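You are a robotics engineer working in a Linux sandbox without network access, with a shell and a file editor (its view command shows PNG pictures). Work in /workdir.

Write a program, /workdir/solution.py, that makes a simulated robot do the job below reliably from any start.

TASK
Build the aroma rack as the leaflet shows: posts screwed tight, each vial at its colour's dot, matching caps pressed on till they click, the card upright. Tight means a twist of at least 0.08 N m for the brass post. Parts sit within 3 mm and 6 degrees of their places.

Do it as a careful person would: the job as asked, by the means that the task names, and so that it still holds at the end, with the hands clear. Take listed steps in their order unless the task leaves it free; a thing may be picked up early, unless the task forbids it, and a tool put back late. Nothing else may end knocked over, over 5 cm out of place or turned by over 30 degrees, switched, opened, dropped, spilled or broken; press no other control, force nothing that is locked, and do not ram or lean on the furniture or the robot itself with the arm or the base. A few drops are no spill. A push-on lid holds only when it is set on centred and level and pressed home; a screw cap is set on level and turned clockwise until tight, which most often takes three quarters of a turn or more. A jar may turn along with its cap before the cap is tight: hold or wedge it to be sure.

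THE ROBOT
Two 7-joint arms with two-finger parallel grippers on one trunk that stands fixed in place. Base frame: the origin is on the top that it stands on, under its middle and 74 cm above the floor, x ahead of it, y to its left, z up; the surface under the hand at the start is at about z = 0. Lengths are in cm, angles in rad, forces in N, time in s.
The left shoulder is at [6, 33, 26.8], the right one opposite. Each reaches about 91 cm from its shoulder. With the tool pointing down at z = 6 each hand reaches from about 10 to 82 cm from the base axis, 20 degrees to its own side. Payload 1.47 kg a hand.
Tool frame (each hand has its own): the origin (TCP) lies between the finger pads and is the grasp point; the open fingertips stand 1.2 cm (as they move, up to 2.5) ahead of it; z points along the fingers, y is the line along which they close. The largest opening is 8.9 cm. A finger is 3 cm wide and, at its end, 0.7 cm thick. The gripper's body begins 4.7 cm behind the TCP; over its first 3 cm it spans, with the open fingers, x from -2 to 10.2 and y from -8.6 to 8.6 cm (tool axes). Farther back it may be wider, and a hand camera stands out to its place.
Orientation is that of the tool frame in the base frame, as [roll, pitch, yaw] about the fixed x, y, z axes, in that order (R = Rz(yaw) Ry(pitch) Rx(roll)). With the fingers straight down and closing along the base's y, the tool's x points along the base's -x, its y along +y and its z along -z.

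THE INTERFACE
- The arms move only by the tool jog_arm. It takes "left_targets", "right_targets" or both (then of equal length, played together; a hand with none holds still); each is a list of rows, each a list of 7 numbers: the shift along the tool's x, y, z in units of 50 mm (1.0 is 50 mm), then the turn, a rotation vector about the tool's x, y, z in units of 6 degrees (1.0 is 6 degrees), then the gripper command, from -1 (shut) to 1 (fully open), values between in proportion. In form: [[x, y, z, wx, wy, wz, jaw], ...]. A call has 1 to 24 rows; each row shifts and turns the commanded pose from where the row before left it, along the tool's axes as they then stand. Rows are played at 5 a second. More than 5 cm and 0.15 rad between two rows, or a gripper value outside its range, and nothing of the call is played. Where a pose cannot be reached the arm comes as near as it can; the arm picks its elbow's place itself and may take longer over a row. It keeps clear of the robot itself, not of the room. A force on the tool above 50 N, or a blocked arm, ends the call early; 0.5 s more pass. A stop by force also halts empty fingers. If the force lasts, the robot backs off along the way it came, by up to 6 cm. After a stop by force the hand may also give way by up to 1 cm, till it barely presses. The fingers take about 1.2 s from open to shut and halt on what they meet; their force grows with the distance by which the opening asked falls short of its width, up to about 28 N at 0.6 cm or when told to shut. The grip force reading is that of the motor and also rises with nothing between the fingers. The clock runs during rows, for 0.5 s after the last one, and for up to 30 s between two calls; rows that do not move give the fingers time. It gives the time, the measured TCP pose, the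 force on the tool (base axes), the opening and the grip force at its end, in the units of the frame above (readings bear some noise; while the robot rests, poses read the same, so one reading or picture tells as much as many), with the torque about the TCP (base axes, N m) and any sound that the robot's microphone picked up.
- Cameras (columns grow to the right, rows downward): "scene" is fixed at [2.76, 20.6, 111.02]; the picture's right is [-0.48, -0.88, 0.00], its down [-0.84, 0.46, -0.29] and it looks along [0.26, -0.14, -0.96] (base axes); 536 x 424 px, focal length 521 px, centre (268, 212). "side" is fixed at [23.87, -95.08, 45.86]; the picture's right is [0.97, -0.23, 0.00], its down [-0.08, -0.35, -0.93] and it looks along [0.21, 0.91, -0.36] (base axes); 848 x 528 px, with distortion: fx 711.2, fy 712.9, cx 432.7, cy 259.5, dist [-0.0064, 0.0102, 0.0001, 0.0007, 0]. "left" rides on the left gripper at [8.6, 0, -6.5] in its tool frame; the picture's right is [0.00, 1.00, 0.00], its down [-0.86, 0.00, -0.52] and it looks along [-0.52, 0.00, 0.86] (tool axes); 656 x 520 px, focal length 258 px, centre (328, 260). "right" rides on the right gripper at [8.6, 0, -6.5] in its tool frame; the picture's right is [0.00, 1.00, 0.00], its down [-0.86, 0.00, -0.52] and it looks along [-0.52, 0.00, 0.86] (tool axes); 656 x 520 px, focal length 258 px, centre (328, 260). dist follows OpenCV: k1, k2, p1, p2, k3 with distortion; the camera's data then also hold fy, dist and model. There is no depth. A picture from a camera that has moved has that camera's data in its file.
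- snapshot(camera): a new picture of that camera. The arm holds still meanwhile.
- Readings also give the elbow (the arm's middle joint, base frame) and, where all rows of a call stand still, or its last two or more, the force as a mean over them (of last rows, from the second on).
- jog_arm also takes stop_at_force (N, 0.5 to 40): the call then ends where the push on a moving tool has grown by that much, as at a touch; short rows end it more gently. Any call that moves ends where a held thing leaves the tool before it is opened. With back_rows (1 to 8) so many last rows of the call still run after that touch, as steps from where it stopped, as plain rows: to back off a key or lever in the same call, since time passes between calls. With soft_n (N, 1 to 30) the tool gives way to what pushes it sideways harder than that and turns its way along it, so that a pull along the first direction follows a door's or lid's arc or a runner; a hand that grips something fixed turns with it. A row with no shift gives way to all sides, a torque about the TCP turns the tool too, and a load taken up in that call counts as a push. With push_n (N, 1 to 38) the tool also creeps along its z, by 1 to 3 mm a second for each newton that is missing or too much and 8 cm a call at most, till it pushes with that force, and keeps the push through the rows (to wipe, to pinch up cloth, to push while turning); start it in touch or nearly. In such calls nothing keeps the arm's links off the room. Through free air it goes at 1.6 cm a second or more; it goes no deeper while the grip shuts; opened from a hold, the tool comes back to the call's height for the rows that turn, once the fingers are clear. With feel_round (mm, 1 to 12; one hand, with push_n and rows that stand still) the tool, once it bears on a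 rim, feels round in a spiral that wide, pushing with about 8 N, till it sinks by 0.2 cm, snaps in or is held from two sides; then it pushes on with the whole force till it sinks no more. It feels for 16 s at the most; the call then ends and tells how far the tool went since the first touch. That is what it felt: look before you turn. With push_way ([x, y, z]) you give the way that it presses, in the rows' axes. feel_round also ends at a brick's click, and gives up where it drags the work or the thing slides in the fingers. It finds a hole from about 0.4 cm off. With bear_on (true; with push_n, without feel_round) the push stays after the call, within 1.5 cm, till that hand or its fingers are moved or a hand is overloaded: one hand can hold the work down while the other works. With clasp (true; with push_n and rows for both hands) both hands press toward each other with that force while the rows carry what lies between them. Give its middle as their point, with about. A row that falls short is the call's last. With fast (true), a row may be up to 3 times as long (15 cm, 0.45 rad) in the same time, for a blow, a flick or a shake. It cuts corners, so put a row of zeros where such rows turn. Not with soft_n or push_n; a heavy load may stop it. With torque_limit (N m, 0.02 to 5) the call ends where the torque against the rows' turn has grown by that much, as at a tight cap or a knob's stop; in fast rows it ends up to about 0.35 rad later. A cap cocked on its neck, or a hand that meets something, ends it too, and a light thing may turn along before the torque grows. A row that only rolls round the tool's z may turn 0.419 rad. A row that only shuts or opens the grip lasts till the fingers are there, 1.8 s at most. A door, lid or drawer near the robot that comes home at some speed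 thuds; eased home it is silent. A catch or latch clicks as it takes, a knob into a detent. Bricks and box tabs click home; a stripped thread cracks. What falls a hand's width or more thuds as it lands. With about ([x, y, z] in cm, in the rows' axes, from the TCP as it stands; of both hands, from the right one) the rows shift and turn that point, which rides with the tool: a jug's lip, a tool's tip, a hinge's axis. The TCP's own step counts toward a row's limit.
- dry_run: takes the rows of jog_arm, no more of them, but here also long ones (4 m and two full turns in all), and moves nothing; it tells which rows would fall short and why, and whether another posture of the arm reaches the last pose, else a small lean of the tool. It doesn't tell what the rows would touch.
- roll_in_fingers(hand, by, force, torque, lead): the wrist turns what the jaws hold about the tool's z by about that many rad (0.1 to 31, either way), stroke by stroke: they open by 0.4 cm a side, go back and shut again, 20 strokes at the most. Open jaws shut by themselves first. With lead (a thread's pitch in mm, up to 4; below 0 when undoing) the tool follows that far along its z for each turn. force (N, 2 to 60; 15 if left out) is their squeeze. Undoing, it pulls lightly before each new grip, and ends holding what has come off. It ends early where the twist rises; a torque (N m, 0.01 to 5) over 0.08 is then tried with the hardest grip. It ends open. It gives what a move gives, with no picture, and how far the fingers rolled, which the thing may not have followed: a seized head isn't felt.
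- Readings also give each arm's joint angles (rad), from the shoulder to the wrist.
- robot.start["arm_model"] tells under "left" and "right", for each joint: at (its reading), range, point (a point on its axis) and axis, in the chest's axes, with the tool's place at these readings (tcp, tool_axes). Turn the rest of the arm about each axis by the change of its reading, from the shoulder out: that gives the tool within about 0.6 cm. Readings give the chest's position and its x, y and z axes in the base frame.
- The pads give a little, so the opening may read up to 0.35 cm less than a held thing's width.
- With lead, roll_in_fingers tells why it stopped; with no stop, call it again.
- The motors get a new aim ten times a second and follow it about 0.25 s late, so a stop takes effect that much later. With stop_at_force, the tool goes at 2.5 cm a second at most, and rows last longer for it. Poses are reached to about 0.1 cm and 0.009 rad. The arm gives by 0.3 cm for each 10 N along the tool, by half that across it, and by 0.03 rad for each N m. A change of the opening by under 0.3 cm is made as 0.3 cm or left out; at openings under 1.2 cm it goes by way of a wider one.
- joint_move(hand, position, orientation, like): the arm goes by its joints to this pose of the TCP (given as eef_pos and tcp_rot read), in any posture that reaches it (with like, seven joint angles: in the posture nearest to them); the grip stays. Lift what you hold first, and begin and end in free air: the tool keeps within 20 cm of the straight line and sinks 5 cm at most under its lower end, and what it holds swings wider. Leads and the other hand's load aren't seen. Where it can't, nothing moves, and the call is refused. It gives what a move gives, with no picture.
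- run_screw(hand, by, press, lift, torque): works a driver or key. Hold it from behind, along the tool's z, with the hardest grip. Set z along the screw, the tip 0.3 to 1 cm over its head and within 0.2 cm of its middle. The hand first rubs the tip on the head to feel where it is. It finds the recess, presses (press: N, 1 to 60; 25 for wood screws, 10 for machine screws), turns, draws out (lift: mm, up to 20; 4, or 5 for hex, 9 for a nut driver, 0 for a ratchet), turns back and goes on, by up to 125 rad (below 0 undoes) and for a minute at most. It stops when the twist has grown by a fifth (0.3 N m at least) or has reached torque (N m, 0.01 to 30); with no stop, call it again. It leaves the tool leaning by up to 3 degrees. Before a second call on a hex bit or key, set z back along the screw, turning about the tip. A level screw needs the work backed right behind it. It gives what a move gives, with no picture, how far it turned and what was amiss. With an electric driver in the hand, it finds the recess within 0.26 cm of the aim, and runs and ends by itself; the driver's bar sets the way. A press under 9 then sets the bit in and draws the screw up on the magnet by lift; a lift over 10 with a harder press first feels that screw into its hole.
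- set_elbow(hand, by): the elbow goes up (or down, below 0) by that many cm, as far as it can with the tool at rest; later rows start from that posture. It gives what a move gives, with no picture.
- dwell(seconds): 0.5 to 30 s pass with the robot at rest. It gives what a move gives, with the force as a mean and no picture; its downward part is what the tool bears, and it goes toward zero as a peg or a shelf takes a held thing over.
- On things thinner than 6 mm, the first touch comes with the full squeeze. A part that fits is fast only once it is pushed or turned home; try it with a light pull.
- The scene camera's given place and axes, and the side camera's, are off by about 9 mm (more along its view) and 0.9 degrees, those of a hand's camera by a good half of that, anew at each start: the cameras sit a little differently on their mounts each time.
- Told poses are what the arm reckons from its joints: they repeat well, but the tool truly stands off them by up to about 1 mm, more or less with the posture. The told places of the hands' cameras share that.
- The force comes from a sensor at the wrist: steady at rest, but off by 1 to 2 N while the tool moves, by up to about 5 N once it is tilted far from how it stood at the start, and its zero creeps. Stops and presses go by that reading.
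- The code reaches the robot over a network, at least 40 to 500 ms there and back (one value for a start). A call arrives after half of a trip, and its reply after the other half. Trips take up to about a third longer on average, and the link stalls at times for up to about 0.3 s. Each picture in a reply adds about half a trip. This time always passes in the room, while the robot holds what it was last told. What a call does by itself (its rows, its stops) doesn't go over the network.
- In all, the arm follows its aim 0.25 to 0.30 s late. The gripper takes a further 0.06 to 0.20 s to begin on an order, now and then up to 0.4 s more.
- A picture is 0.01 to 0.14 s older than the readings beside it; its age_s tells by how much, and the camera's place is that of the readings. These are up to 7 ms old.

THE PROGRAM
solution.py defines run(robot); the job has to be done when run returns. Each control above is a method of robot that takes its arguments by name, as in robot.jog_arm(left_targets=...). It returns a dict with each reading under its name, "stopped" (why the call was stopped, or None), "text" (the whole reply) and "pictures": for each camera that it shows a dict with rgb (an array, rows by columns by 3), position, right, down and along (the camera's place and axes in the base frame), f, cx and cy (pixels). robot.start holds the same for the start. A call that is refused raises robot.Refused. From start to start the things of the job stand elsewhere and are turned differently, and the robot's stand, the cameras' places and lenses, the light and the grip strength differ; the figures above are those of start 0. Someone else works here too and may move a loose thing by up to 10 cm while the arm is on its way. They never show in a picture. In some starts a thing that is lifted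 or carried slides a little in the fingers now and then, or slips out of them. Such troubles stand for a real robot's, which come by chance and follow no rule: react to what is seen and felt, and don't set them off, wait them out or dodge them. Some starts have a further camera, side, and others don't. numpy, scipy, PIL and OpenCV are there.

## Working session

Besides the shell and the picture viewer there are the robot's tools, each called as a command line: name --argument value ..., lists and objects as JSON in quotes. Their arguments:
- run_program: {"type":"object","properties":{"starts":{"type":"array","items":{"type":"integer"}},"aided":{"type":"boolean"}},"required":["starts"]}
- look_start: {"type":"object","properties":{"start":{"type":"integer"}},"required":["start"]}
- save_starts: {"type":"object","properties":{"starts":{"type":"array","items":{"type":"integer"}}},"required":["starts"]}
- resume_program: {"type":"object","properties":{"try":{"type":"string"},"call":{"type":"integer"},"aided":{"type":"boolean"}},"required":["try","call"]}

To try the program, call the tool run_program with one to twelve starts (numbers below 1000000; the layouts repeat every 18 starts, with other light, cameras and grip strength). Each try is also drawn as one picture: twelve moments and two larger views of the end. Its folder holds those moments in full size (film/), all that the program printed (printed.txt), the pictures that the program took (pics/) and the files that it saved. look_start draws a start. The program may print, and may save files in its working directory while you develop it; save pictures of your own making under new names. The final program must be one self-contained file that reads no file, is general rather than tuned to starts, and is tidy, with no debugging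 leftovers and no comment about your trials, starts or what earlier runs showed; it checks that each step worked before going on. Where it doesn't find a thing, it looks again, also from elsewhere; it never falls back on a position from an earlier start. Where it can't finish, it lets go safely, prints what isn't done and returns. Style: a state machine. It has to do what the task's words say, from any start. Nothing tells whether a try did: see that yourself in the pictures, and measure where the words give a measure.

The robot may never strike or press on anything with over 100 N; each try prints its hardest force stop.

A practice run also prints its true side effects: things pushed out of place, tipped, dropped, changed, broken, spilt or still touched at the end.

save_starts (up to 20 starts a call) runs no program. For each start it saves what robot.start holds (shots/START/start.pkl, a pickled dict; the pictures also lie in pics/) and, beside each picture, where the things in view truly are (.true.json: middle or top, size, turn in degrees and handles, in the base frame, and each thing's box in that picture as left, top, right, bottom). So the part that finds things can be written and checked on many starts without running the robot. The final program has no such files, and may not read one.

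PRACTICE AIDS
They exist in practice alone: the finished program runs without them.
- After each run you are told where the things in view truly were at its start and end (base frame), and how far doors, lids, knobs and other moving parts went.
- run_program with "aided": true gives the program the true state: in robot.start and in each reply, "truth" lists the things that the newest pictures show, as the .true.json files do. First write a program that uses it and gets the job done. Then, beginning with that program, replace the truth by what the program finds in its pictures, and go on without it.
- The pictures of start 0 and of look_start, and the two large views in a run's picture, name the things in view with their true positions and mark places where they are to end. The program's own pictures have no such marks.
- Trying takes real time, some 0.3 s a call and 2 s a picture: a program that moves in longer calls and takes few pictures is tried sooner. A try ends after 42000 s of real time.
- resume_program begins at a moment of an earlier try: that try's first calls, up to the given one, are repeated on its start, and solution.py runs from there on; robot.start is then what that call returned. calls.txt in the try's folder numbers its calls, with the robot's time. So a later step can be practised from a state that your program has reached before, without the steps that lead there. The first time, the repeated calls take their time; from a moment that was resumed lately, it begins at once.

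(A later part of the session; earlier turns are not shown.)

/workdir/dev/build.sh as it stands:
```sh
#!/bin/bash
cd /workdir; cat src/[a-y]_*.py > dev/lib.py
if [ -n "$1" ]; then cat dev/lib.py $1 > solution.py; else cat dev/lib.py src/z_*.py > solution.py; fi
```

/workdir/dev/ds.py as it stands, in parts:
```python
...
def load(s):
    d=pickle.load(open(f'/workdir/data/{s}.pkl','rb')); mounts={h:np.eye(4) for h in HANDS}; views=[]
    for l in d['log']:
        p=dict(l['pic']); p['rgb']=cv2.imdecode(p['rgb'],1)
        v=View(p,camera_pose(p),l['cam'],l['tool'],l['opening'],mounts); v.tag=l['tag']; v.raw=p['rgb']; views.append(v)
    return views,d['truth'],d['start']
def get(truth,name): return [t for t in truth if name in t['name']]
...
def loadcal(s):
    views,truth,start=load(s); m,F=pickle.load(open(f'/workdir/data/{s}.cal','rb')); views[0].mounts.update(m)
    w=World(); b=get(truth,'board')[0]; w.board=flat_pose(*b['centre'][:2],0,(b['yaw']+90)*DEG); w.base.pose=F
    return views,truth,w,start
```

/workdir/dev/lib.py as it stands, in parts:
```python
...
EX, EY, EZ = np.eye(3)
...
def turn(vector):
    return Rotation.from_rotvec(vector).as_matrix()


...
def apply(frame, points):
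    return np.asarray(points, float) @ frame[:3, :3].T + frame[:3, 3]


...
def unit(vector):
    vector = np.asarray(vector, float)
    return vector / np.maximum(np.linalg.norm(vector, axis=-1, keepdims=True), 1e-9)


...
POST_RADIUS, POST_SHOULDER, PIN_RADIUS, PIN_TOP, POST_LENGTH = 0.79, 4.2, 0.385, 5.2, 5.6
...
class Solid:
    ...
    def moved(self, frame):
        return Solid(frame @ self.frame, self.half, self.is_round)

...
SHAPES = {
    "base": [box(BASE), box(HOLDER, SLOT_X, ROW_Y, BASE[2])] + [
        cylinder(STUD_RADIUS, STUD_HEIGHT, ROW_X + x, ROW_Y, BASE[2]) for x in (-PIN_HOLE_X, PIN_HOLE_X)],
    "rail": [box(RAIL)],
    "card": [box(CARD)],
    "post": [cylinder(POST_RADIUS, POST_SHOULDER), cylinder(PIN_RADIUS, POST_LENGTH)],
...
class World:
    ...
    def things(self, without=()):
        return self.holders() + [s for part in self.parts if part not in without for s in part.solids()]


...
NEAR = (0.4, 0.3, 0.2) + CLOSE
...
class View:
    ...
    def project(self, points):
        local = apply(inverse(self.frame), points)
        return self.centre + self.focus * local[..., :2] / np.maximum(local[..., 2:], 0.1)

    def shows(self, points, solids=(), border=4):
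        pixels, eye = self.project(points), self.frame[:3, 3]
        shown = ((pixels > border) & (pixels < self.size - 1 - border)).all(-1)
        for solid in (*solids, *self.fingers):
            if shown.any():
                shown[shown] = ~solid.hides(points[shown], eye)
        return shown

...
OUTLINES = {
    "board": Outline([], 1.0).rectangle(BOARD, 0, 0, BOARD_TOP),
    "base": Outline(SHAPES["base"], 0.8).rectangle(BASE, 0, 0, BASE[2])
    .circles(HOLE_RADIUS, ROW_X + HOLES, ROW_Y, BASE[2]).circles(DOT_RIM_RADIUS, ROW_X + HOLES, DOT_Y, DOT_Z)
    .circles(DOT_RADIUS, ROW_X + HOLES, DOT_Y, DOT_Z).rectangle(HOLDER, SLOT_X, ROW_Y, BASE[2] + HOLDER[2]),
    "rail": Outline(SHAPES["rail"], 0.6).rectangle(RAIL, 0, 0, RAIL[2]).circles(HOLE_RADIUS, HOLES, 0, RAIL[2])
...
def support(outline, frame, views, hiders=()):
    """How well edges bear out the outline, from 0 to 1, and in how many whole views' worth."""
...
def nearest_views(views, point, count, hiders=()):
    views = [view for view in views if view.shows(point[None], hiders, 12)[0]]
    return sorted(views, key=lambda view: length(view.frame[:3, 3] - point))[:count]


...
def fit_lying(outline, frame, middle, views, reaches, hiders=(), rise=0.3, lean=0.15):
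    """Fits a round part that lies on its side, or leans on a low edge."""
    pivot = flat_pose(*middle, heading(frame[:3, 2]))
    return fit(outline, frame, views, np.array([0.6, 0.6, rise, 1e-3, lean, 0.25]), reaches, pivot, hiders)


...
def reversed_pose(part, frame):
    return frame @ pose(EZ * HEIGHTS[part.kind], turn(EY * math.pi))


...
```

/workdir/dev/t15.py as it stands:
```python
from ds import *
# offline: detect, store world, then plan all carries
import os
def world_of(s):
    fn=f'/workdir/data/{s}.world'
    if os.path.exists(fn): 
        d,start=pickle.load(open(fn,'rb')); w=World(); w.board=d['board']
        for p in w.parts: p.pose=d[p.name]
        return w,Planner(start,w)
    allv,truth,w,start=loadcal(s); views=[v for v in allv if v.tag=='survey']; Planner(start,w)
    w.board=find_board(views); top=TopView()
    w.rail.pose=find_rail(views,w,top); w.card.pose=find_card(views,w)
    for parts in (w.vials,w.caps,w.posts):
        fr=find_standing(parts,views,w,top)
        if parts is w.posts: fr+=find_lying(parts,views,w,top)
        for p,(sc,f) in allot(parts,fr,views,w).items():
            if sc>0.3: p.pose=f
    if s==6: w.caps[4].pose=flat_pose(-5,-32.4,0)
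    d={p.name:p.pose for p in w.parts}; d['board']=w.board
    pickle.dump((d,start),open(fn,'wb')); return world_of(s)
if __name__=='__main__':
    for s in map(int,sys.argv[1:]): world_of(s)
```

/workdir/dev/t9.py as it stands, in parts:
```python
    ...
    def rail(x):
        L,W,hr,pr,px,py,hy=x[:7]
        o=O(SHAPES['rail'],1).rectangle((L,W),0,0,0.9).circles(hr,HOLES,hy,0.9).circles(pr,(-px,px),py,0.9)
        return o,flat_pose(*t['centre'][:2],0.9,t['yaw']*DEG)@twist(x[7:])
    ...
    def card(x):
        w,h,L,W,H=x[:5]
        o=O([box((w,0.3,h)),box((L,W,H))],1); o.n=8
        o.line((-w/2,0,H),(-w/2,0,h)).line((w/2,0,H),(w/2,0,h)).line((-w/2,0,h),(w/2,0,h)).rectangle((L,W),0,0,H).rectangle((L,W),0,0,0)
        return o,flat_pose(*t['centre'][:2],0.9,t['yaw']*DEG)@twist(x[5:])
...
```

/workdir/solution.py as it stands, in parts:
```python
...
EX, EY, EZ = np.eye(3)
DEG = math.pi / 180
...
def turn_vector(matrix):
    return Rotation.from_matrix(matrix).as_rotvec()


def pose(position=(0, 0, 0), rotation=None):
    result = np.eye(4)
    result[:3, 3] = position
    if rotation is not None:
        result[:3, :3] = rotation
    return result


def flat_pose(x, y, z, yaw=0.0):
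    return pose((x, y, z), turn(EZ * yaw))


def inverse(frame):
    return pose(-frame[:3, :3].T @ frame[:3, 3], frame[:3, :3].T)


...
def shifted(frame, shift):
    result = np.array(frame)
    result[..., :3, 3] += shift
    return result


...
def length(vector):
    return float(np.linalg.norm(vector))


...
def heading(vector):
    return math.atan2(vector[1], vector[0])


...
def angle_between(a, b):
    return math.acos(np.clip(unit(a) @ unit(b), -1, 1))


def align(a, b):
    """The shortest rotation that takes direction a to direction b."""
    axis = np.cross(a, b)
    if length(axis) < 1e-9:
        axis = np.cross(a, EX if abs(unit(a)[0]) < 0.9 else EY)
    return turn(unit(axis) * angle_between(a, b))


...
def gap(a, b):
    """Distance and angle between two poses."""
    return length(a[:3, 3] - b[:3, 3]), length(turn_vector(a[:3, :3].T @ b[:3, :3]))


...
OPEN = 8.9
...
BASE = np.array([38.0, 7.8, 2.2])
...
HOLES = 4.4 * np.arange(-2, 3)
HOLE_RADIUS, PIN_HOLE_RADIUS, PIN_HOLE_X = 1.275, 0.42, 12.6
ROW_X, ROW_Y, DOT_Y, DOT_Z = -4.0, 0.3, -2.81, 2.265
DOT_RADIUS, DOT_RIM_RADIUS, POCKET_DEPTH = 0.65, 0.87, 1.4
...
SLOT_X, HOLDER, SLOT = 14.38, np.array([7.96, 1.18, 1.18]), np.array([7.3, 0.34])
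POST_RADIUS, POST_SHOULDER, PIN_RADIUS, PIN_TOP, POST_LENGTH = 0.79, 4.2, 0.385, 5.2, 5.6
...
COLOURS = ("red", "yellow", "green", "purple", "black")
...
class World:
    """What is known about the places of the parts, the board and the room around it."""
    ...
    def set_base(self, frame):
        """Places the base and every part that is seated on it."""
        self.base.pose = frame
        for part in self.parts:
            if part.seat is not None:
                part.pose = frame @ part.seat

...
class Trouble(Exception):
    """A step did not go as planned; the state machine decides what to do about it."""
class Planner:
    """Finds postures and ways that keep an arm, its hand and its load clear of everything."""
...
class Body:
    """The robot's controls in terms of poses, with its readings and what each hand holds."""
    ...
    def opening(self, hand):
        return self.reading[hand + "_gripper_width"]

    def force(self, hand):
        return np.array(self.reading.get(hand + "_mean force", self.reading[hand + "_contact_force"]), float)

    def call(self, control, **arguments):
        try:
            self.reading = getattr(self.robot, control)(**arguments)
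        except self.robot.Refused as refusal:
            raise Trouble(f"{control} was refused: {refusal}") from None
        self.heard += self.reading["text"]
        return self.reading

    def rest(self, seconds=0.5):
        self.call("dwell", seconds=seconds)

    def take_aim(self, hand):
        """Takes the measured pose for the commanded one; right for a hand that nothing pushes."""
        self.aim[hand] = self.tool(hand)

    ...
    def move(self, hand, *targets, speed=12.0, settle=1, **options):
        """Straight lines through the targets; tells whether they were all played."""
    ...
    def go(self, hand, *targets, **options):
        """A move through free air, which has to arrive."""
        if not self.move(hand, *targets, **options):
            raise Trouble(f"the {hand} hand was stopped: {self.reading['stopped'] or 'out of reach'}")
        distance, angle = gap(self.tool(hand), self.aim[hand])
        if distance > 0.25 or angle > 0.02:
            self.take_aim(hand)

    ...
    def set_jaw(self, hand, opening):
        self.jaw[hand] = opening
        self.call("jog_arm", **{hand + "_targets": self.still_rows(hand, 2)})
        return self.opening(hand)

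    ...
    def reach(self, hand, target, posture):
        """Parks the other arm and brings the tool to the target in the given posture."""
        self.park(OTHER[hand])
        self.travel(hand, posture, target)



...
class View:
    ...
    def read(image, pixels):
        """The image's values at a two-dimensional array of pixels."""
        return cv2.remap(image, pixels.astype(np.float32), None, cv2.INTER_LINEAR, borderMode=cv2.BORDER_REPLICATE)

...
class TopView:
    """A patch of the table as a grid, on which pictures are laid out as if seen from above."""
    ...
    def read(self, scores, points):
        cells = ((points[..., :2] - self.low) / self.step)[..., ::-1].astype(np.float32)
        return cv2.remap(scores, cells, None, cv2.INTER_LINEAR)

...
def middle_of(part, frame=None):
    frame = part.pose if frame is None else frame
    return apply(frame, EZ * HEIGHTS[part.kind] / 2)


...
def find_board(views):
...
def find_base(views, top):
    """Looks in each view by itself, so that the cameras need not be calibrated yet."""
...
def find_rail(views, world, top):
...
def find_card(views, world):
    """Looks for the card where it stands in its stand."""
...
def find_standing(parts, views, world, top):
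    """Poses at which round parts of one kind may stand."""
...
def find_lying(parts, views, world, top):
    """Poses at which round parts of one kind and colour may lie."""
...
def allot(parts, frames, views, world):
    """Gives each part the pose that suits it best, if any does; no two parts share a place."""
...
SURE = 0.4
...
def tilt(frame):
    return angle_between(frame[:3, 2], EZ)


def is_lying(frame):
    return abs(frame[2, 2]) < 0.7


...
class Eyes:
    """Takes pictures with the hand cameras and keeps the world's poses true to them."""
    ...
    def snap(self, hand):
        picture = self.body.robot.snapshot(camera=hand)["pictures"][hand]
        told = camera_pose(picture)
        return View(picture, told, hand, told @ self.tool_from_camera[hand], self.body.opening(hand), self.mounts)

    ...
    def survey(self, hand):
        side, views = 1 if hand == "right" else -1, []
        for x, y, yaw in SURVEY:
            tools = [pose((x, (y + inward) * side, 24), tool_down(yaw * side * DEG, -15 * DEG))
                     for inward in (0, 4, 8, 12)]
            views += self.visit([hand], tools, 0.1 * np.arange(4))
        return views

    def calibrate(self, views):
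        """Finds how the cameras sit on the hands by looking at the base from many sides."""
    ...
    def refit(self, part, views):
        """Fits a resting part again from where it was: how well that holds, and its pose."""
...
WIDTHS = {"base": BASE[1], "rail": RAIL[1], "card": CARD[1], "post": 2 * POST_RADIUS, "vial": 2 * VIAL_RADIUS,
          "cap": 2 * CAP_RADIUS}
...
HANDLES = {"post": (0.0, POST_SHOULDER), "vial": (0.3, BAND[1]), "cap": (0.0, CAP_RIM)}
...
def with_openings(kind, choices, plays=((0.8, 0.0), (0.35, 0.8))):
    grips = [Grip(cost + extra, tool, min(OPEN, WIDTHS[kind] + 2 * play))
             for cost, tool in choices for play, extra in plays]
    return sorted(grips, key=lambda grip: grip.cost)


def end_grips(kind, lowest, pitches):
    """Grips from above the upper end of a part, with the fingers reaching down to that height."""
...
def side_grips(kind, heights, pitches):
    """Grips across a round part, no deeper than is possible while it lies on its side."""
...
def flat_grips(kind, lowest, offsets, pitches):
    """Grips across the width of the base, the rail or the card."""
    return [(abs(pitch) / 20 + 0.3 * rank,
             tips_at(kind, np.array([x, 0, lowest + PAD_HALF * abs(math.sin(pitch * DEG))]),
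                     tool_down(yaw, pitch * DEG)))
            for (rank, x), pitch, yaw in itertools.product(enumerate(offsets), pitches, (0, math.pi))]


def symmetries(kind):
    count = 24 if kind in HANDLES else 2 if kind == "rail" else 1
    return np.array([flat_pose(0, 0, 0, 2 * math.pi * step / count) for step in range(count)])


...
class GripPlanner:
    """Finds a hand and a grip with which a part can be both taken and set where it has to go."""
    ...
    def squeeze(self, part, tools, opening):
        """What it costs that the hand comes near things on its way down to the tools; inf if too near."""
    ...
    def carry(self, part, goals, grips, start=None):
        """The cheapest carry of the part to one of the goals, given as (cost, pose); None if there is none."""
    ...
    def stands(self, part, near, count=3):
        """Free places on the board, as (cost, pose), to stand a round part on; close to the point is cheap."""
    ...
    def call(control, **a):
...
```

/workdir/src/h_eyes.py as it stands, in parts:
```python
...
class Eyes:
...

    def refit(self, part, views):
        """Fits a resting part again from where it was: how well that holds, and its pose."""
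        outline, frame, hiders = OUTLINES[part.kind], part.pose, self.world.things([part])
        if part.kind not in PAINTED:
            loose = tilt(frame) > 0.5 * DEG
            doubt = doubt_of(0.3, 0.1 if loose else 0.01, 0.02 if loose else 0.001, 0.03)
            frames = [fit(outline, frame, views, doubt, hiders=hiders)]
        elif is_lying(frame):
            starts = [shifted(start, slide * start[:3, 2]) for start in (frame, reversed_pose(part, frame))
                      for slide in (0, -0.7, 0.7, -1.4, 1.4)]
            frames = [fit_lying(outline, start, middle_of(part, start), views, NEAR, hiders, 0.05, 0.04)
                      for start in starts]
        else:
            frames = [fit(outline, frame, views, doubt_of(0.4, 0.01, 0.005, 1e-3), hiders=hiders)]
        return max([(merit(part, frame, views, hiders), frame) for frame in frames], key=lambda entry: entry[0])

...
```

```bash
cd /workdir; cat > src/j_hands.py <<'E'


# ---------------------------------------------------------------------------------------------
# Taking and setting down
# ---------------------------------------------------------------------------------------------

TOUCH = 5.0


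class Lost(Trouble):
    """A part is not where it was thought to be."""

    def __init__(self, part, why):
        super().__init__(f"the {part.name} {why}")
        self.part = part


class Hands:
    """Takes parts and sets them down, looking and feeling at each step."""

    def __init__(self, body, eyes):
        self.body, self.eyes, self.world = body, eyes, eyes.world
        self.grips = GripPlanner(body.planner)

    def confirm(self, part, views):
        score, frame = self.eyes.refit(part, views)
        note("confirm", part.name, score, frame[:3, 3] - part.pose[:3, 3], part=part, frame=frame)
        if score < SURE:
            raise Lost(part, "is not at its place")
        if part is self.world.base:
            self.world.set_base(frame)
        part.pose = frame

    def matched(self, part, frame, like):
        """The pose, turned about the part's own symmetry to be nearest to the other pose."""
        if part.kind in HANDLES:
            return pose(frame[:3, 3], align(like[:3, 2], frame[:3, 2]) @ like[:3, :3])
        return min(frame @ symmetries(part.kind), key=lambda option: gap(option, like)[1])

    def take(self, part, carry):
        body, hand, grip, way = self.body, carry.hand, carry.grip, carry.pick
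        body.reach(hand, shifted(way.tool, way.rise * EZ), way.posture)
        body.set_jaw(hand, OPEN)
        views = []
        for height in (way.rise, 0.0):
            views.append(self.eyes.snap(hand))
            self.confirm(part, views[-1:])
            self.confirm(part, views)
            frame = self.matched(part, part.pose, way.frame)
            tool = frame @ grip.tool
            if angle_between(frame[:3, 2], way.frame[:3, 2]) > 0.4 or \
                    self.grips.squeeze(part, tool[None], grip.opening)[0] == np.inf:
                raise Trouble(f"the {part.name} needs another grip")
            if height:
                body.jaw[hand] = grip.opening
                body.go(hand, shifted(tool, height * EZ), speed=6, settle=5)
            body.go(hand, tool, stop_at_force=TOUCH)
        width = body.set_jaw(hand, 0.0)
        note("grip", width, body.reading[hand + "_grip_force"], body.force(hand))
        if abs(width - WIDTHS[part.kind] + 0.15) > 0.35:
            body.set_jaw(hand, grip.opening)
            raise Lost(part, "is not between the fingers")
        body.load[hand] = part, inverse(body.tool(hand)) @ frame
        self.check_load(hand, 0.05, 0.01)
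        body.go(hand, shifted(tool, 2.5 * EZ), speed=4, settle=0)
        body.go(hand, shifted(tool, way.rise * EZ), speed=8)
        self.check_load(hand)

    def check_load(self, hand, slide=0.2, swing=0.03):
        """Makes sure that the part is still held, and finds how it sits in the fingers."""
        body = self.body
        part, in_hand = body.load[hand]
        if body.opening(hand) < WIDTHS[part.kind] - 0.5 or body.opening(hand) < 0.08:
            body.load[hand] = None
            raise Lost(part, "has slipped out of the fingers")
        view = self.eyes.snap(hand)
        score, found = self.eyes.in_hand(part, [view], in_hand, slide, swing)
        note("in hand", score, found[:3, 3] - in_hand[:3, 3], turn_vector(found[:3, :3] @ in_hand[:3, :3].T) / DEG,
             body.opening(hand), part=part, frame=view.tool @ found)
        body.load[hand] = part, found
        part.pose = view.tool @ found
        return view

    def tool_for(self, hand, frame):
        return frame @ inverse(self.body.load[hand][1])

    def held_pose(self, hand):
        return self.body.tool(hand) @ self.body.load[hand][1]

    def bring(self, carry):
        hand, way = carry.hand, carry.place
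        self.body.reach(hand, shifted(way.tool, way.rise * EZ), way.posture)
        self.body.rest()
        return self.check_load(hand)

    def release(self, carry, frame):
        body, hand = self.body, carry.hand
        part = body.load[hand][0]
        body.set_jaw(hand, carry.grip.opening)
        body.load[hand], part.pose = None, frame
        body.take_aim(hand)

    def leave(self, carry):
        self.body.go(carry.hand, shifted(self.body.aim[carry.hand], carry.place.rise * EZ), speed=8)

    def set_down(self, part, carry):
        """Carries the held part to a free place and sets it down there."""
        body, hand, frame = self.body, carry.hand, carry.place.frame
        self.bring(carry)
        tool = self.tool_for(hand, frame)
        body.go(hand, shifted(tool, 1.0 * EZ), stop_at_force=TOUCH)
        touched = not body.move(hand, shifted(tool, -0.5 * EZ), speed=1.0, stop_at_force=4.0)
        note("set down", touched, self.held_pose(hand)[:3, 3] - frame[:3, 3], body.force(hand))
        self.release(carry, frame)
        self.leave(carry)
        self.confirm(part, [self.eyes.snap(hand)])
E
cat > dev/note.py <<'E'

import pickle, os, sys
np.set_printoptions(precision=2, suppress=True, linewidth=200)
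TRUTH = {}
NAMES = dict(zip(COLOURS, ('cherry', 'lemon', 'mint', 'violet', 'pepper')))
class Spy:
    def __init__(self, robot):
        self._r = robot; self.start = robot.start; self.Refused = robot.Refused; self.n = 0; self.t = 0; self.pics = 0
        TRUTH['spy'] = self
    def __getattr__(self, name):
        f = getattr(self._r, name)
        def g(**k):
            self.n += 1; self.pics += name == 'snapshot'
            r = f(**k); self.t = r.get('t', self.t)
            if r.get('truth'): TRUTH['now'] = r['truth']
            return r
        return g
def note(*a, part=None, frame=None):
    extra = ''
    if part is not None and 'now' in TRUTH:
        name = {'vial': NAMES.get(part.colour), 'cap': part.colour}.get(part.kind, part.kind)
        c = middle_of(part, frame)
        ts = [t for t in TRUTH['now'] if name in t['name']]
        if ts:
            t = min(ts, key=lambda t: length(c - t['centre'])); extra = f"| err {c - t['centre']} tilt {t['tilt']} est {tilt(frame)/DEG:.1f}"
    s = TRUTH['spy']
    print(f'[{s.n} {s.t:.0f}s p{s.pics}]', *[f'{x:.2f}' if isinstance(x, (float, np.floating)) else x for x in a], extra, flush=True)
E
cat > dev/p5.py <<'E'
GR={'base':with_openings('base',flat_grips('base',0.4,(1,3,-1,5),(0,15,-15,30,-30)),((0.8,0),)),
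 'rail':with_openings('rail',flat_grips('rail',0.16,(0,2.2,-2.2,4.4,-4.4),(0,))),
 'card':with_openings('card',flat_grips('card',6.6,(0,),(0,15,-15,30,-30))),
 'post':with_openings('post',end_grips('post',1.7,(0,))),
 'vial':with_openings('vial',end_grips('vial',7.0,(0,15,-15,30,-30,45,-45))),
 'cap':with_openings('cap',end_grips('cap',0.25,(0,12,-12,24,-24,36,-36)))}
SIDE=with_openings('post',side_grips('post',(2.8,3.6,2.0),(65,-65,50,-50,78,-78)))
def run(robot):
    robot = Spy(robot)
    w = World(); planner = Planner(robot.start, w); body = Body(robot, planner); eyes = Eyes(body); hands = Hands(body, eyes); gp = hands.grips
    views = eyes.survey('right'); w.board = find_board(views); views += eyes.survey('left')
    top = TopView()
    w.base.pose = find_base(views, top)
    eyes.calibrate(views)
    w.base.pose = flat_pose(*w.base.pose[:2, 3], 0.9, heading(w.base.pose[:3, 0]))
    w.board = find_board(views); w.rail.pose = find_rail(views, w, top); w.card.pose = find_card(views, w)
    for parts in (w.vials, w.caps, w.posts):
        fr = find_standing(parts, views, w, top)
        if parts is w.posts: fr += find_lying(parts, views, w, top)
        for p, (sc, f) in allot(parts, fr, views, w).items(): p.pose = f
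    def seat(part, frame, entry):
        c = gp.carry(part, [(0, w.base.pose @ frame)], GR[part.kind]); hand = c.hand
        note('SEAT', part.name, hand, c.cost)
        hands.take(part, c)
        v = hands.bring(c); hands.confirm(w.base, [v])
        goal = lambda: hands.tool_for(hand, hands.matched(part, w.base.pose @ frame, c.place.frame))
        body.go(hand, shifted(goal(), (entry + 0.6) * EZ), stop_at_force=TOUCH)
        v = hands.check_load(hand, 0.05, 0.01); hands.confirm(w.base, [v])
        body.go(hand, shifted(goal(), (entry + 0.6) * EZ), speed=3)
        note('off', body.tool(hand)[:3, 3] - goal()[:3, 3], body.force(hand))
        r = body.move(hand, shifted(goal(), -1.0 * EZ), speed=1.5, stop_at_force=5)
        note('lowered', r, body.tool(hand)[:3, 3] - goal()[:3, 3], body.force(hand), body.reading['text'][:150])
        hands.check_load(hand, 0.05, 0.01)
        if part.kind == 'post':
            r = body.call('roll_in_fingers', hand=hand, by=12.0, force=15, torque=0.12, lead=1.0)
            note(r['text']); note(body.tool(hand)[:3, 3] - goal()[:3, 3]); body.jaw[hand] = c.grip.opening
        if part.kind in ('cap',):
            for f in (10, 20, 30):
                r = body.move(hand, shifted(goal(), -2.0 * EZ), speed=1, stop_at_force=f)
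                note('press', f, r, body.tool(hand)[:3, 3] - goal()[:3, 3], body.force(hand), body.reading['text'][:200])
                if 'click' in body.reading['text']: break
        part.seat = frame
        hands.release(c, w.base.pose @ frame); hands.leave(c)
        v = eyes.snap(hand); hands.confirm(w.base, [v])
        sc, f = eyes.refit(part, [v]); note('after', sc, (inverse(w.base.pose) @ f)[:3, 3] - frame[:3, 3], part=part, frame=f)
    try:
        for p, x in zip(w.posts, (-PIN_HOLE_X, PIN_HOLE_X)):
            if is_lying(p.pose):
                c = gp.carry(p, gp.stands(p, p.pose[:3, 3]), SIDE); note('STAND', c.hand, c.cost)
                hands.take(p, c); hands.set_down(p, c)
            seat(p, flat_pose(ROW_X + x, ROW_Y, BASE[2]), 1.0)
        seat(w.rail, flat_pose(ROW_X, ROW_Y, BASE[2] + POST_SHOULDER), 1.6)
        for p, x in list(zip(w.vials, HOLES))[:2]: seat(p, flat_pose(ROW_X + x, ROW_Y, BASE[2] - POCKET_DEPTH), 6.5)
        for p, x in list(zip(w.caps, HOLES))[:2]: seat(p, flat_pose(ROW_X + x, ROW_Y, BASE[2] - POCKET_DEPTH + 8.3), 1.6)
        seat(w.card, flat_pose(SLOT_X, ROW_Y, BASE[2]), 1.2)
    except Trouble as e: note('TROUBLE', e)
E
cat dev/note.py dev/p5.py > /tmp/p.py; dev/build.sh /tmp/p.py; python -c "import ast;ast.parse(open('solution.py').read())"
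```

```text
(no output)
```

run_program --starts '[15]' --aided true

```text
start 15: the program ran to its end; ended at 222 s after 93 calls; force stops 0; side effects: none; picture: runs/010_start15/film.png
truly, at the start (base frame, cm): aroma rack base middle [21.1, 7.5, 2.6], turned 82.0 degrees; holed rail middle [47.9, 18.7, 1.4], turned -157.0 degrees; cherry vial middle [33.2, 32.2, 5.8], turned -90.0 degrees; lemon vial middle [30.2, 39.2, 5.8], turned -90.0 degrees; mint vial middle [40.2, 32.2, 5.8], turned -90.0 degrees; violet vial middle [23.2, 39.2, 5.8], turned -90.0 degrees; pepper vial middle [37.2, 39.2, 5.8], turned -90.0 degrees; key card middle [45.2, -20.8, 5.4], turned -90.0 degrees; brass post middle [18.2, 30.7, 1.4], turned -180.0 degrees; brass post middle [15.7, -13.5, 0.8], turned -34.0 degrees; red vial cap middle [30.2, -24.8, 1.8], turned -90.0 degrees; yellow vial cap middle [34.9, -19.6, 1.8], turned 56.0 degrees; green vial cap middle [39.6, -25.2, 1.8], turned 82.0 degrees; purple vial cap middle [41.5, -16.9, 1.8], turned 104.0 degrees; black vial cap middle [24.5, -30.0, 1.8], turned -152.0 degrees; beige work board middle [35.7, 7.2, 1.6], turned -90.0 degrees
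truly, at the end (base frame, cm): aroma rack base middle [21.1, 7.5, 2.6], turned 82.0 degrees; holed rail middle [47.9, 18.7, 1.4], turned -157.0 degrees; cherry vial middle [33.2, 32.2, 5.8], turned -90.0 degrees; lemon vial middle [30.2, 39.2, 5.8], turned -90.0 degrees; mint vial middle [40.2, 32.2, 5.8], turned -90.0 degrees; violet vial middle [23.2, 39.2, 5.8], turned -90.0 degrees; pepper vial middle [37.2, 39.2, 5.8], turned -90.0 degrees; key card middle [45.2, -20.8, 5.4], turned -90.0 degrees; brass post middle [18.2, 30.7, 1.4], turned -180.0 degrees; brass post middle [15.7, -13.5, 0.8], turned -34.0 degrees; red vial cap middle [30.2, -24.8, 1.8], turned -90.0 degrees; yellow vial cap middle [34.9, -19.6, 1.8], turned 56.0 degrees; green vial cap middle [39.6, -25.2, 1.8], turned 82.0 degrees; purple vial cap middle [41.5, -16.9, 1.8], turned 104.0 degrees; black vial cap middle [24.5, -30.0, 1.8], turned -152.0 degrees; beige work board middle [35.7, 7.2, 1.6], turned -90.0 degrees
[87 176s p24] STAND right 0.19 
[90 211s p25] confirm post 1 0.70 [-0.03 -0.08 -0.01] | err [ 0.02 -0.    0.03] tilt 77 est 77.2
[90 211s p25] confirm post 1 0.70 [-0.    0.   -0.01] | err [0.01 0.   0.03] tilt 77 est 77.2
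[93 221s p26] confirm post 1 0.38 [ 4.24 -0.04  1.09] | err [-1.21  0.05 -0.11] tilt 77 est 102.4
[93 221s p26] TROUBLE the post 1 is not at its place
```

```bash
cd /workdir/runs/010_start15; ls . pics | tail -12; tail -12 calls.txt | cut -c1-220; python - <<'E'
import cv2,glob,numpy as np
f=sorted(glob.glob('pics/*.png'))[-2:]
cv2.imwrite('/workdir/v/a.png',np.hstack([cv2.imread(x) for x in f]))
E
```

```text
099_right.json
099_right.png
102_right.json
102_right.png
107_right.json
107_right.png
111_right.json
111_right.png
115_right.json
115_right.png
119_right.json
119_right.png
82 169.2 s joint_move
83 170.7 s dwell
84 171.2 s snapshot
85 175.0 s joint_move
86 176.5 s dwell
87 176.9 s snapshot
88 209.8 s joint_move
89 211.2 s jog_arm
90 211.6 s snapshot
91 214.7 s jog_arm
92 220.9 s jog_arm
93 221.4 s snapshot
```

View /workdir/v/a.png

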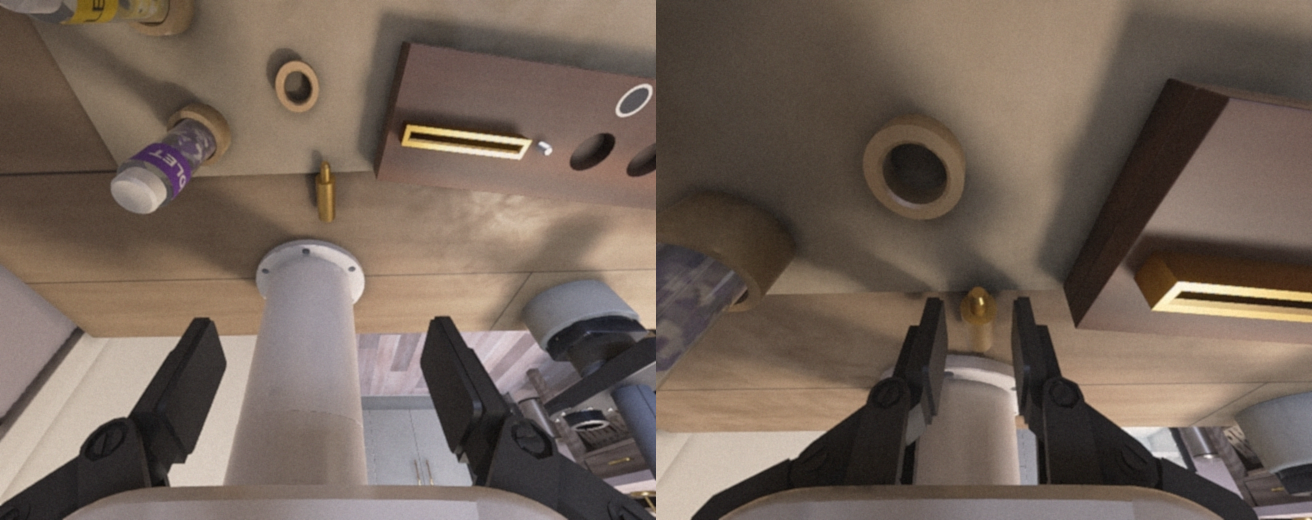

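```bash
cd /workdir; python - <<'E'
s=open('src/h_eyes.py').read()
s=s.replace('''    def refit(self, part, views):''','''    def refit(self, part, views, known=False):''')
s=s.replace('''                      for slide in (0, -0.7, 0.7, -1.4, 1.4)]
''','''                      for slide in (0, -0.7, 0.7, -1.4, 1.4)][:1 if known else None]
''')
open('src/h_eyes.py','w').write(s)
s=open('src/j_hands.py').read()
s=s.replace('''    def confirm(self, part, views):
        score, frame = self.eyes.refit(part, views)
''','''    def confirm(self, part, views):
        """Fits a resting part to the views; the last of several has only to show that it has stayed."""
        if len(views) > 1 and self.eyes.refit(part, views[-1:], True)[0] < SURE / 3:
            raise Lost(part, "has left its place")
        score, frame = self.eyes.refit(part, views, len(views) > 1)
''')
s=s.replace("            self.confirm(part, views[-1:])\n","")
open('src/j_hands.py','w').write(s)
E
cat dev/note.py dev/p5.py > /tmp/p.py; dev/build.sh /tmp/p.py
```

```text
(no output)
```

run_program --starts '[15]' --aided true

```text
start 15: the program ran to its end; ended at 209 s after 89 calls; force stops 0; side effects: none; picture: runs/011_start15/film.png
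truly, at the start (base frame, cm): aroma rack base middle [21.1, 7.5, 2.6], turned 82.0 degrees; holed rail middle [47.9, 18.7, 1.4], turned -157.0 degrees; cherry vial middle [33.2, 32.2, 5.8], turned -90.0 degrees; lemon vial middle [30.2, 39.2, 5.8], turned -90.0 degrees; mint vial middle [40.2, 32.2, 5.8], turned -90.0 degrees; violet vial middle [23.2, 39.2, 5.8], turned -90.0 degrees; pepper vial middle [37.2, 39.2, 5.8], turned -90.0 degrees; key card middle [45.2, -20.8, 5.4], turned -90.0 degrees; brass post middle [18.2, 30.7, 1.4], turned -180.0 degrees; brass post middle [15.7, -13.5, 0.8], turned -34.0 degrees; red vial cap middle [30.2, -24.8, 1.8], turned -90.0 degrees; yellow vial cap middle [34.9, -19.6, 1.8], turned 56.0 degrees; green vial cap middle [39.6, -25.2, 1.8], turned 82.0 degrees; purple vial cap middle [41.5, -16.9, 1.8], turned 104.0 degrees; black vial cap middle [24.5, -30.0, 1.8], turned -152.0 degrees; beige work board middle [35.7, 7.2, 1.6], turned -90.0 degrees
truly, at the end (base frame, cm): aroma rack base middle [21.1, 7.5, 2.6], turned 82.0 degrees; holed rail middle [47.9, 18.7, 1.4], turned -157.0 degrees; cherry vial middle [33.2, 32.2, 5.8], turned -90.0 degrees; lemon vial middle [30.2, 39.2, 5.8], turned -90.0 degrees; mint vial middle [40.2, 32.2, 5.8], turned -90.0 degrees; violet vial middle [23.2, 39.2, 5.8], turned -90.0 degrees; pepper vial middle [37.2, 39.2, 5.8], turned -90.0 degrees; key card middle [45.2, -20.8, 5.4], turned -90.0 degrees; brass post middle [18.2, 30.7, 1.4], turned -180.0 degrees; brass post middle [15.7, -13.5, 0.8], turned -34.0 degrees; red vial cap middle [30.2, -24.8, 1.8], turned -90.0 degrees; yellow vial cap middle [34.9, -19.6, 1.8], turned 56.0 degrees; green vial cap middle [39.6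, -25.2, 1.8], turned 82.0 degrees; purple vial cap middle [41.5, -16.9, 1.8], turned 104.0 degrees; black vial cap middle [24.5, -30.0, 1.8], turned -152.0 degrees; beige work board middle [35.7, 7.2, 1.6], turned -90.0 degrees
[86 175s p24] STAND right 0.19 
[89 208s p25] confirm post 1 0.70 [ 4.09 -0.06  0.91] | err [-1.3   0.07 -0.26] tilt 77 est 102.8
[89 208s p25] TROUBLE the post 1 needs another grip
```

```bash
cd /workdir; cat > dev/t17.py <<'E'
from t15 import *
ims=[]
for s in map(int,sys.argv[1:]):
    w,pl=world_of(s); allv,truth,_,start=loadcal(s); views=[v for v in allv if v.tag=='survey']
    for p in w.posts:
        if not is_lying(p.pose): continue
        hid=w.things([p]); near=nearest_views(allv,middle_of(p),5,hid); O=OUTLINES['post']; out=[]
        for vs in [near[:4]]+[[v] for v in near]:
            res=[]
            for start in (p.pose,reversed_pose(p,p.pose)):
                fs=[]
                for slide in (0,-0.7,0.7,-1.4,1.4):
                    st=shifted(start,slide*start[:3,2]); f=fit_lying(O,st,middle_of(p,st),vs,NEAR,hid,0.05,0.04); sc,am=support(O,f,vs,hid)
                    fs.append(((sc-0.3)*am/len(vs),sc,min(length(middle_of(p,f)-t['centre']) for t in get(truth,'post'))))
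                res.append(max(fs))
            out.append('%.2f/%.2f(%.1f/%.1f)'%(res[0][0],res[1][0],res[0][2],res[1][2]))
        print(s,' '.join(out),flush=True)
E
cd dev; export OMP_NUM_THREADS=1; (python t17.py 0 1 2 3 4 5 6 7 8 > /tmp/a.txt 2>&1 & python t17.py 9 10 11 12 13 14 15 16 17 > /tmp/b.txt 2>&1; wait); cat /tmp/a.txt /tmp/b.txt
```

```text
0 0.71/0.58(0.1/1.4) 0.83/0.65(0.1/1.4) 0.80/0.59(0.1/1.4) 0.71/0.63(0.1/1.4) 0.57/0.50(0.2/1.3) 0.68/0.64(0.1/1.4)
1 0.59/0.49(0.1/1.4) 0.84/0.61(0.1/1.4) 0.21/0.22(0.5/1.3) 0.72/0.56(0.1/1.3) 0.80/0.70(0.1/1.4) 0.85/0.71(0.1/1.4)
1 0.62/0.49(0.1/1.4) 0.72/0.59(0.1/1.3) 0.56/0.44(0.2/1.3) 0.78/0.63(0.1/1.3) 0.86/0.69(0.1/1.3) 0.65/0.54(0.2/1.3)
2 0.59/0.51(0.4/1.5) 0.68/0.59(0.4/1.5) 0.76/0.62(0.4/1.5) 0.64/0.62(0.4/1.5) 0.36/0.29(0.4/1.5) 0.37/0.32(0.8/1.6)
2 0.60/0.49(0.2/1.5) 0.51/0.41(0.2/1.5) 0.85/0.76(0.2/1.6) 0.67/0.60(0.2/1.4) 0.76/0.62(0.2/1.5) 0.76/0.66(0.2/1.6)
3 0.54/0.50(0.1/1.4) 0.86/0.67(0.1/1.4) 0.21/0.19(0.5/0.7) 0.39/0.41(0.1/1.3) 0.88/0.80(0.1/1.4) 0.85/0.77(0.1/1.4)
3 0.68/0.50(0.1/1.5) 0.40/0.27(0.6/1.5) 0.73/0.67(0.2/1.6) 0.66/0.56(0.1/1.5) 0.48/0.40(0.2/1.6) 0.71/0.60(0.1/1.5)
4 0.65/0.56(0.1/1.4) 0.36/0.27(0.1/1.3) 0.84/0.70(0.1/1.4) 0.84/0.72(0.1/1.4) 0.71/0.66(0.1/1.4) 0.81/0.80(0.1/1.3)
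4 0.79/0.69(0.1/1.3) 0.86/0.73(0.1/1.4) 0.93/0.80(0.1/1.4) 0.74/0.70(0.1/1.4) 0.78/0.69(0.1/1.3) 0.89/0.78(0.1/1.4)
5 0.64/0.72(1.4/0.1) 0.71/0.80(1.4/0.1) 0.73/0.82(1.4/0.1) 0.50/0.59(1.5/0.1) 0.65/0.75(1.5/0.1) 0.77/0.82(1.5/0.1)
5 0.64/0.53(0.1/1.4) 0.50/0.42(0.2/1.5) 0.64/0.53(0.2/1.4) 0.73/0.64(0.2/1.5) 0.72/0.58(0.2/1.5) 0.68/0.59(0.2/1.6)
6 0.80/0.68(0.1/1.4) 0.82/0.71(0.1/1.3) 0.84/0.69(0.1/1.4) 0.83/0.72(0.1/1.4) 0.86/0.76(0.1/1.4) 0.81/0.71(0.1/1.4)
7 0.58/0.55(0.2/1.5) 0.63/0.56(0.2/1.6) 0.79/0.71(0.2/1.5) 0.50/0.49(0.2/1.6) 0.50/0.47(0.2/1.5) 0.81/0.74(0.1/1.4)
7 0.54/0.43(0.2/1.3) 0.73/0.60(0.2/1.4) 0.53/0.42(0.1/1.4) 0.80/0.79(0.5/0.9) 0.48/0.44(0.2/1.3) 0.57/0.48(0.2/1.3)
8 0.61/0.52(0.1/1.4) 0.71/0.52(0.1/1.3) 0.61/0.50(0.1/1.5) 0.70/0.70(0.1/1.2) 0.80/0.51(0.1/1.4) 0.71/0.79(0.1/1.3)
8 0.66/0.58(0.1/1.4) 0.75/0.67(0.1/1.3) 0.73/0.65(0.0/1.4) 0.68/0.60(0.1/1.3) 0.53/0.48(0.1/1.4) 0.55/0.44(0.1/1.4)
9 0.76/0.67(0.2/1.4) 0.84/0.79(0.1/1.5) 0.81/0.73(0.2/1.4) 0.80/0.71(0.1/1.5) 0.67/0.55(0.1/1.4) 0.87/0.77(0.1/1.4)
9 0.69/0.58(0.1/1.3) 0.53/0.44(0.2/1.3) 0.76/0.66(0.2/1.3) 0.75/0.64(0.2/1.4) 0.75/0.63(0.2/1.3) 0.71/0.59(0.2/1.4)
10 0.58/0.47(0.1/1.4) 0.71/0.56(0.2/1.4) 0.73/0.67(0.1/1.3) 0.60/0.45(0.1/1.4) 0.59/0.48(0.1/1.4) 0.46/0.53(0.2/1.3)
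10 0.47/0.43(0.0/1.4) 0.43/0.42(0.1/1.4) 0.60/0.56(0.0/1.4) 0.36/0.32(0.0/1.4) 0.63/0.58(0.1/1.3) 0.48/0.42(0.1/1.5)
11 0.62/0.52(0.1/1.5) 0.63/0.42(0.1/1.5) 0.68/0.63(0.0/1.3) 0.69/0.62(0.1/1.4) 0.50/0.39(0.1/1.5) 0.76/0.68(0.1/1.4)
11 0.56/0.49(0.1/1.4) 0.80/0.64(0.2/1.4) 0.87/0.73(0.2/1.3) 0.61/0.46(0.2/1.4) 0.45/0.45(0.2/1.4) 0.75/0.72(0.2/1.4)
12 0.62/0.51(0.1/1.3) 0.69/0.56(0.1/1.4) 0.71/0.61(0.3/1.2) 0.74/0.58(0.2/1.3) 0.69/0.54(0.2/1.3) 0.50/0.41(0.3/1.3)
12 0.48/0.41(0.2/1.5) 0.86/0.71(0.2/1.4) 0.99/0.79(0.2/1.6) 0.90/0.77(0.1/1.4) 0.47/0.35(0.4/1.6) 0.56/0.45(0.1/1.5)
13 0.75/0.67(0.1/1.4) 0.86/0.71(0.1/1.4) 0.88/0.77(0.1/1.5) 0.85/0.80(0.1/1.4) 0.60/0.53(0.1/1.4) 0.74/0.61(0.1/1.5)
13 0.65/0.55(0.1/1.4) 0.64/0.52(0.1/1.4) 0.76/0.62(0.1/1.4) 0.53/0.52(0.1/1.4) 0.73/0.59(0.1/1.4) 0.78/0.66(0.1/1.4)
14 0.62/0.55(0.1/1.4) 0.74/0.66(0.1/1.4) 0.69/0.64(0.1/1.4) 0.49/0.41(0.1/1.5) 0.71/0.54(0.1/1.4) 0.78/0.64(0.2/1.3)
14 0.49/0.33(0.2/1.3) 0.54/0.49(0.2/1.3) 0.77/0.67(0.1/1.4) 0.35/0.14(0.1/1.3) 0.55/0.08(0.2/1.3) 0.61/0.21(0.2/0.2)
15 0.66/0.59(0.1/1.3) 0.78/0.70(0.1/1.3) 0.80/0.68(0.1/1.4) 0.48/0.45(0.1/1.4) 0.64/0.59(0.1/1.4) 0.70/0.60(0.1/1.3)
15 0.50/0.49(0.1/1.4) 0.43/0.42(0.1/1.4) 0.56/0.57(0.1/1.4) 0.54/0.54(0.1/1.4) 0.52/0.49(0.2/1.4) 0.55/0.52(0.1/1.4)
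16 0.59/0.52(0.1/1.4) 0.70/0.66(0.2/1.3) 0.69/0.62(0.1/1.3) 0.56/0.48(0.2/1.2) 0.68/0.53(0.1/1.4) 0.67/0.53(0.1/1.4)
16 0.30/0.24(0.1/0.3) 0.37/0.39(0.2/1.4) 0.41/0.25(0.2/1.3) 0.51/0.43(0.2/1.2) 0.33/0.28(0.2/1.3) 0.61/0.57(0.1/1.3)
17 0.47/0.37(0.1/1.3) 0.54/0.46(0.1/1.3) 0.67/0.56(0.1/1.4) 0.62/0.49(0.2/1.2) 0.56/0.50(0.1/1.3) 0.58/0.48(0.1/1.3)
17 0.49/0.41(0.2/1.4) 0.77/0.65(0.1/1.4) 0.62/0.59(0.1/1.4) 0.40/0.40(0.5/1.3) 0.42/0.43(0.3/1.1) 0.75/0.63(0.2/1.3)
```

```bash
cd /workdir; cat > dev/t17.py <<'E'
from t15 import *
def pin_contrast(frame, views, hiders):
    found = []
    for view in views:
        axis = apply(frame, np.outer(np.linspace(POST_SHOULDER + 0.3, PIN_TOP + 0.1, 6), EZ))
        across = unit(np.cross(frame[:3, 2], view.frame[:3, 3] - axis[0]))
        points = axis[:, None] + np.array([-0.6, -0.25, 0, 0.25, 0.6])[:, None] * across
        shown = view.shows(points.reshape(-1, 3), [*hiders, SHAPES["post"][0].moved(frame)]).reshape(-1, 5).all(1)
        lab = view.read(view.lab, view.project(points))[shown]
        found += list(np.linalg.norm(lab[:, 1:4, None] - lab[:, None, ::4], axis=-1).min(2).mean(1))
    return np.sum(found) / (len(found) + 2)
for s in map(int,sys.argv[1:]):
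    w,pl=world_of(s); allv,truth,_,start=loadcal(s); views=[v for v in allv if v.tag=='survey']
    for p in w.posts:
        if not is_lying(p.pose): continue
        hid=w.things([p]); near=nearest_views(allv,middle_of(p),5,hid); O=OUTLINES['post']; out=[]
        for vs in [near[:4]]+[[v] for v in near]:
            f=fit_lying(O,p.pose,middle_of(p),vs,NEAR,hid,0.05,0.04); g=f@pose(EZ*POST_SHOULDER,turn(EY*math.pi))
            out.append('%.1f/%.1f'%(pin_contrast(f,vs,hid),pin_contrast(g,vs,hid)))
        print(s,'  '.join(out),flush=True)
E
cd dev; export OMP_NUM_THREADS=1; (python t17.py 0 1 2 3 4 5 6 7 8 > /tmp/a.txt 2>&1 & python t17.py 9 10 11 12 13 14 15 16 17 > /tmp/b.txt 2>&1; wait); cat /tmp/a.txt /tmp/b.txt
```

```text
0 22.7/3.9  22.3/3.9  22.9/2.7  14.2/2.6  12.8/3.4  15.6/1.8
1 20.2/3.2  15.7/2.0  0.0/0.0  19.9/0.0  12.6/3.7  16.7/1.8
1 19.4/6.7  0.0/6.7  0.0/4.4  16.4/5.7  16.1/5.4  11.3/4.1
2 20.0/6.7  17.4/4.8  18.7/0.0  0.0/6.8  13.9/0.0  6.8/0.0
2 26.6/1.4  19.6/0.0  26.1/0.0  18.2/0.0  21.6/1.3  21.1/1.9
3 21.1/9.0  16.7/6.2  0.0/0.0  0.0/4.9  19.6/8.9  21.3/8.6
3 28.6/5.3  0.0/20.7  21.2/3.5  25.4/0.0  26.1/0.0  16.8/5.0
4 19.0/4.9  18.5/1.8  18.1/1.5  12.6/2.3  9.1/9.4  0.0/11.1
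4 28.6/7.4  28.2/5.1  25.8/2.3  6.9/4.0  10.8/4.7  26.6/5.2
5 6.1/23.2  4.3/17.0  5.5/23.9  4.1/15.5  0.0/18.7  6.4/11.7
5 17.0/8.9  0.0/3.4  0.0/7.8  8.8/12.3  15.1/5.6  11.8/5.1
6 19.8/3.0  12.4/0.9  18.6/2.4  15.7/2.2  18.2/4.4  13.5/2.9
7 28.0/5.1  25.1/4.1  22.1/4.7  9.0/0.0  7.8/0.0  19.6/5.6
7 21.2/4.7  21.0/1.0  18.7/0.0  0.0/9.3  12.1/2.6  8.6/1.2
8 22.2/5.5  19.0/1.6  19.9/1.6  0.0/11.7  18.5/1.8  0.0/13.0
8 20.6/5.7  10.6/5.2  16.0/1.5  11.4/7.6  19.3/0.0  15.4/1.7
9 20.3/4.2  19.6/2.7  16.4/3.4  14.7/4.5  14.7/3.3  21.8/2.6
9 19.1/6.9  0.0/5.4  14.7/5.9  13.6/4.2  14.4/5.9  13.0/5.8
10 23.8/2.7  22.5/1.9  19.6/0.0  21.7/2.7  12.4/0.0  0.0/9.0
10 22.4/0.0  0.0/0.0  19.8/0.0  14.3/0.0  18.4/0.0  23.5/0.0
11 21.0/10.3  17.5/1.1  0.0/10.6  0.0/12.6  21.0/0.0  15.7/2.5
11 20.0/0.0  16.9/0.0  15.7/0.0  16.5/0.0  17.2/0.0  21.9/0.0
12 24.2/2.9  18.4/2.1  12.9/5.4  19.8/1.3  22.0/1.3  12.6/1.6
12 19.4/1.8  17.2/1.1  22.6/2.0  16.6/3.1  0.0/2.4  10.4/4.0
13 18.7/9.6  12.9/8.5  15.2/8.7  16.7/4.7  4.4/7.5  18.6/0.0
13 20.4/2.6  16.6/1.5  18.5/2.9  0.0/2.1  15.2/1.3  15.3/2.3
14 23.0/5.7  22.1/5.0  0.0/5.0  0.0/0.0  18.1/0.0  8.5/1.9
14 23.6/1.5  0.0/1.2  19.4/0.0  20.5/1.0  18.3/1.3  0.0/1.6
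15 21.5/3.9  20.4/4.9  18.6/2.7  0.0/3.1  11.8/3.4  17.0/3.2
15 0.0/10.3  0.0/0.0  0.0/10.6  0.0/5.8  0.0/7.2  0.0/5.5
16 14.5/8.6  11.0/9.3  0.0/7.6  0.0/6.9  13.8/3.1  18.4/4.7
16 24.8/3.5  14.8/2.0  19.3/1.5  0.0/6.2  18.0/1.2  7.2/8.5
17 15.6/7.3  0.0/6.2  8.7/3.0  11.6/8.1  10.7/8.2  7.6/9.1
17 15.6/2.1  15.6/0.9  16.6/3.1  6.7/0.0  11.2/0.0  17.2/4.5
```

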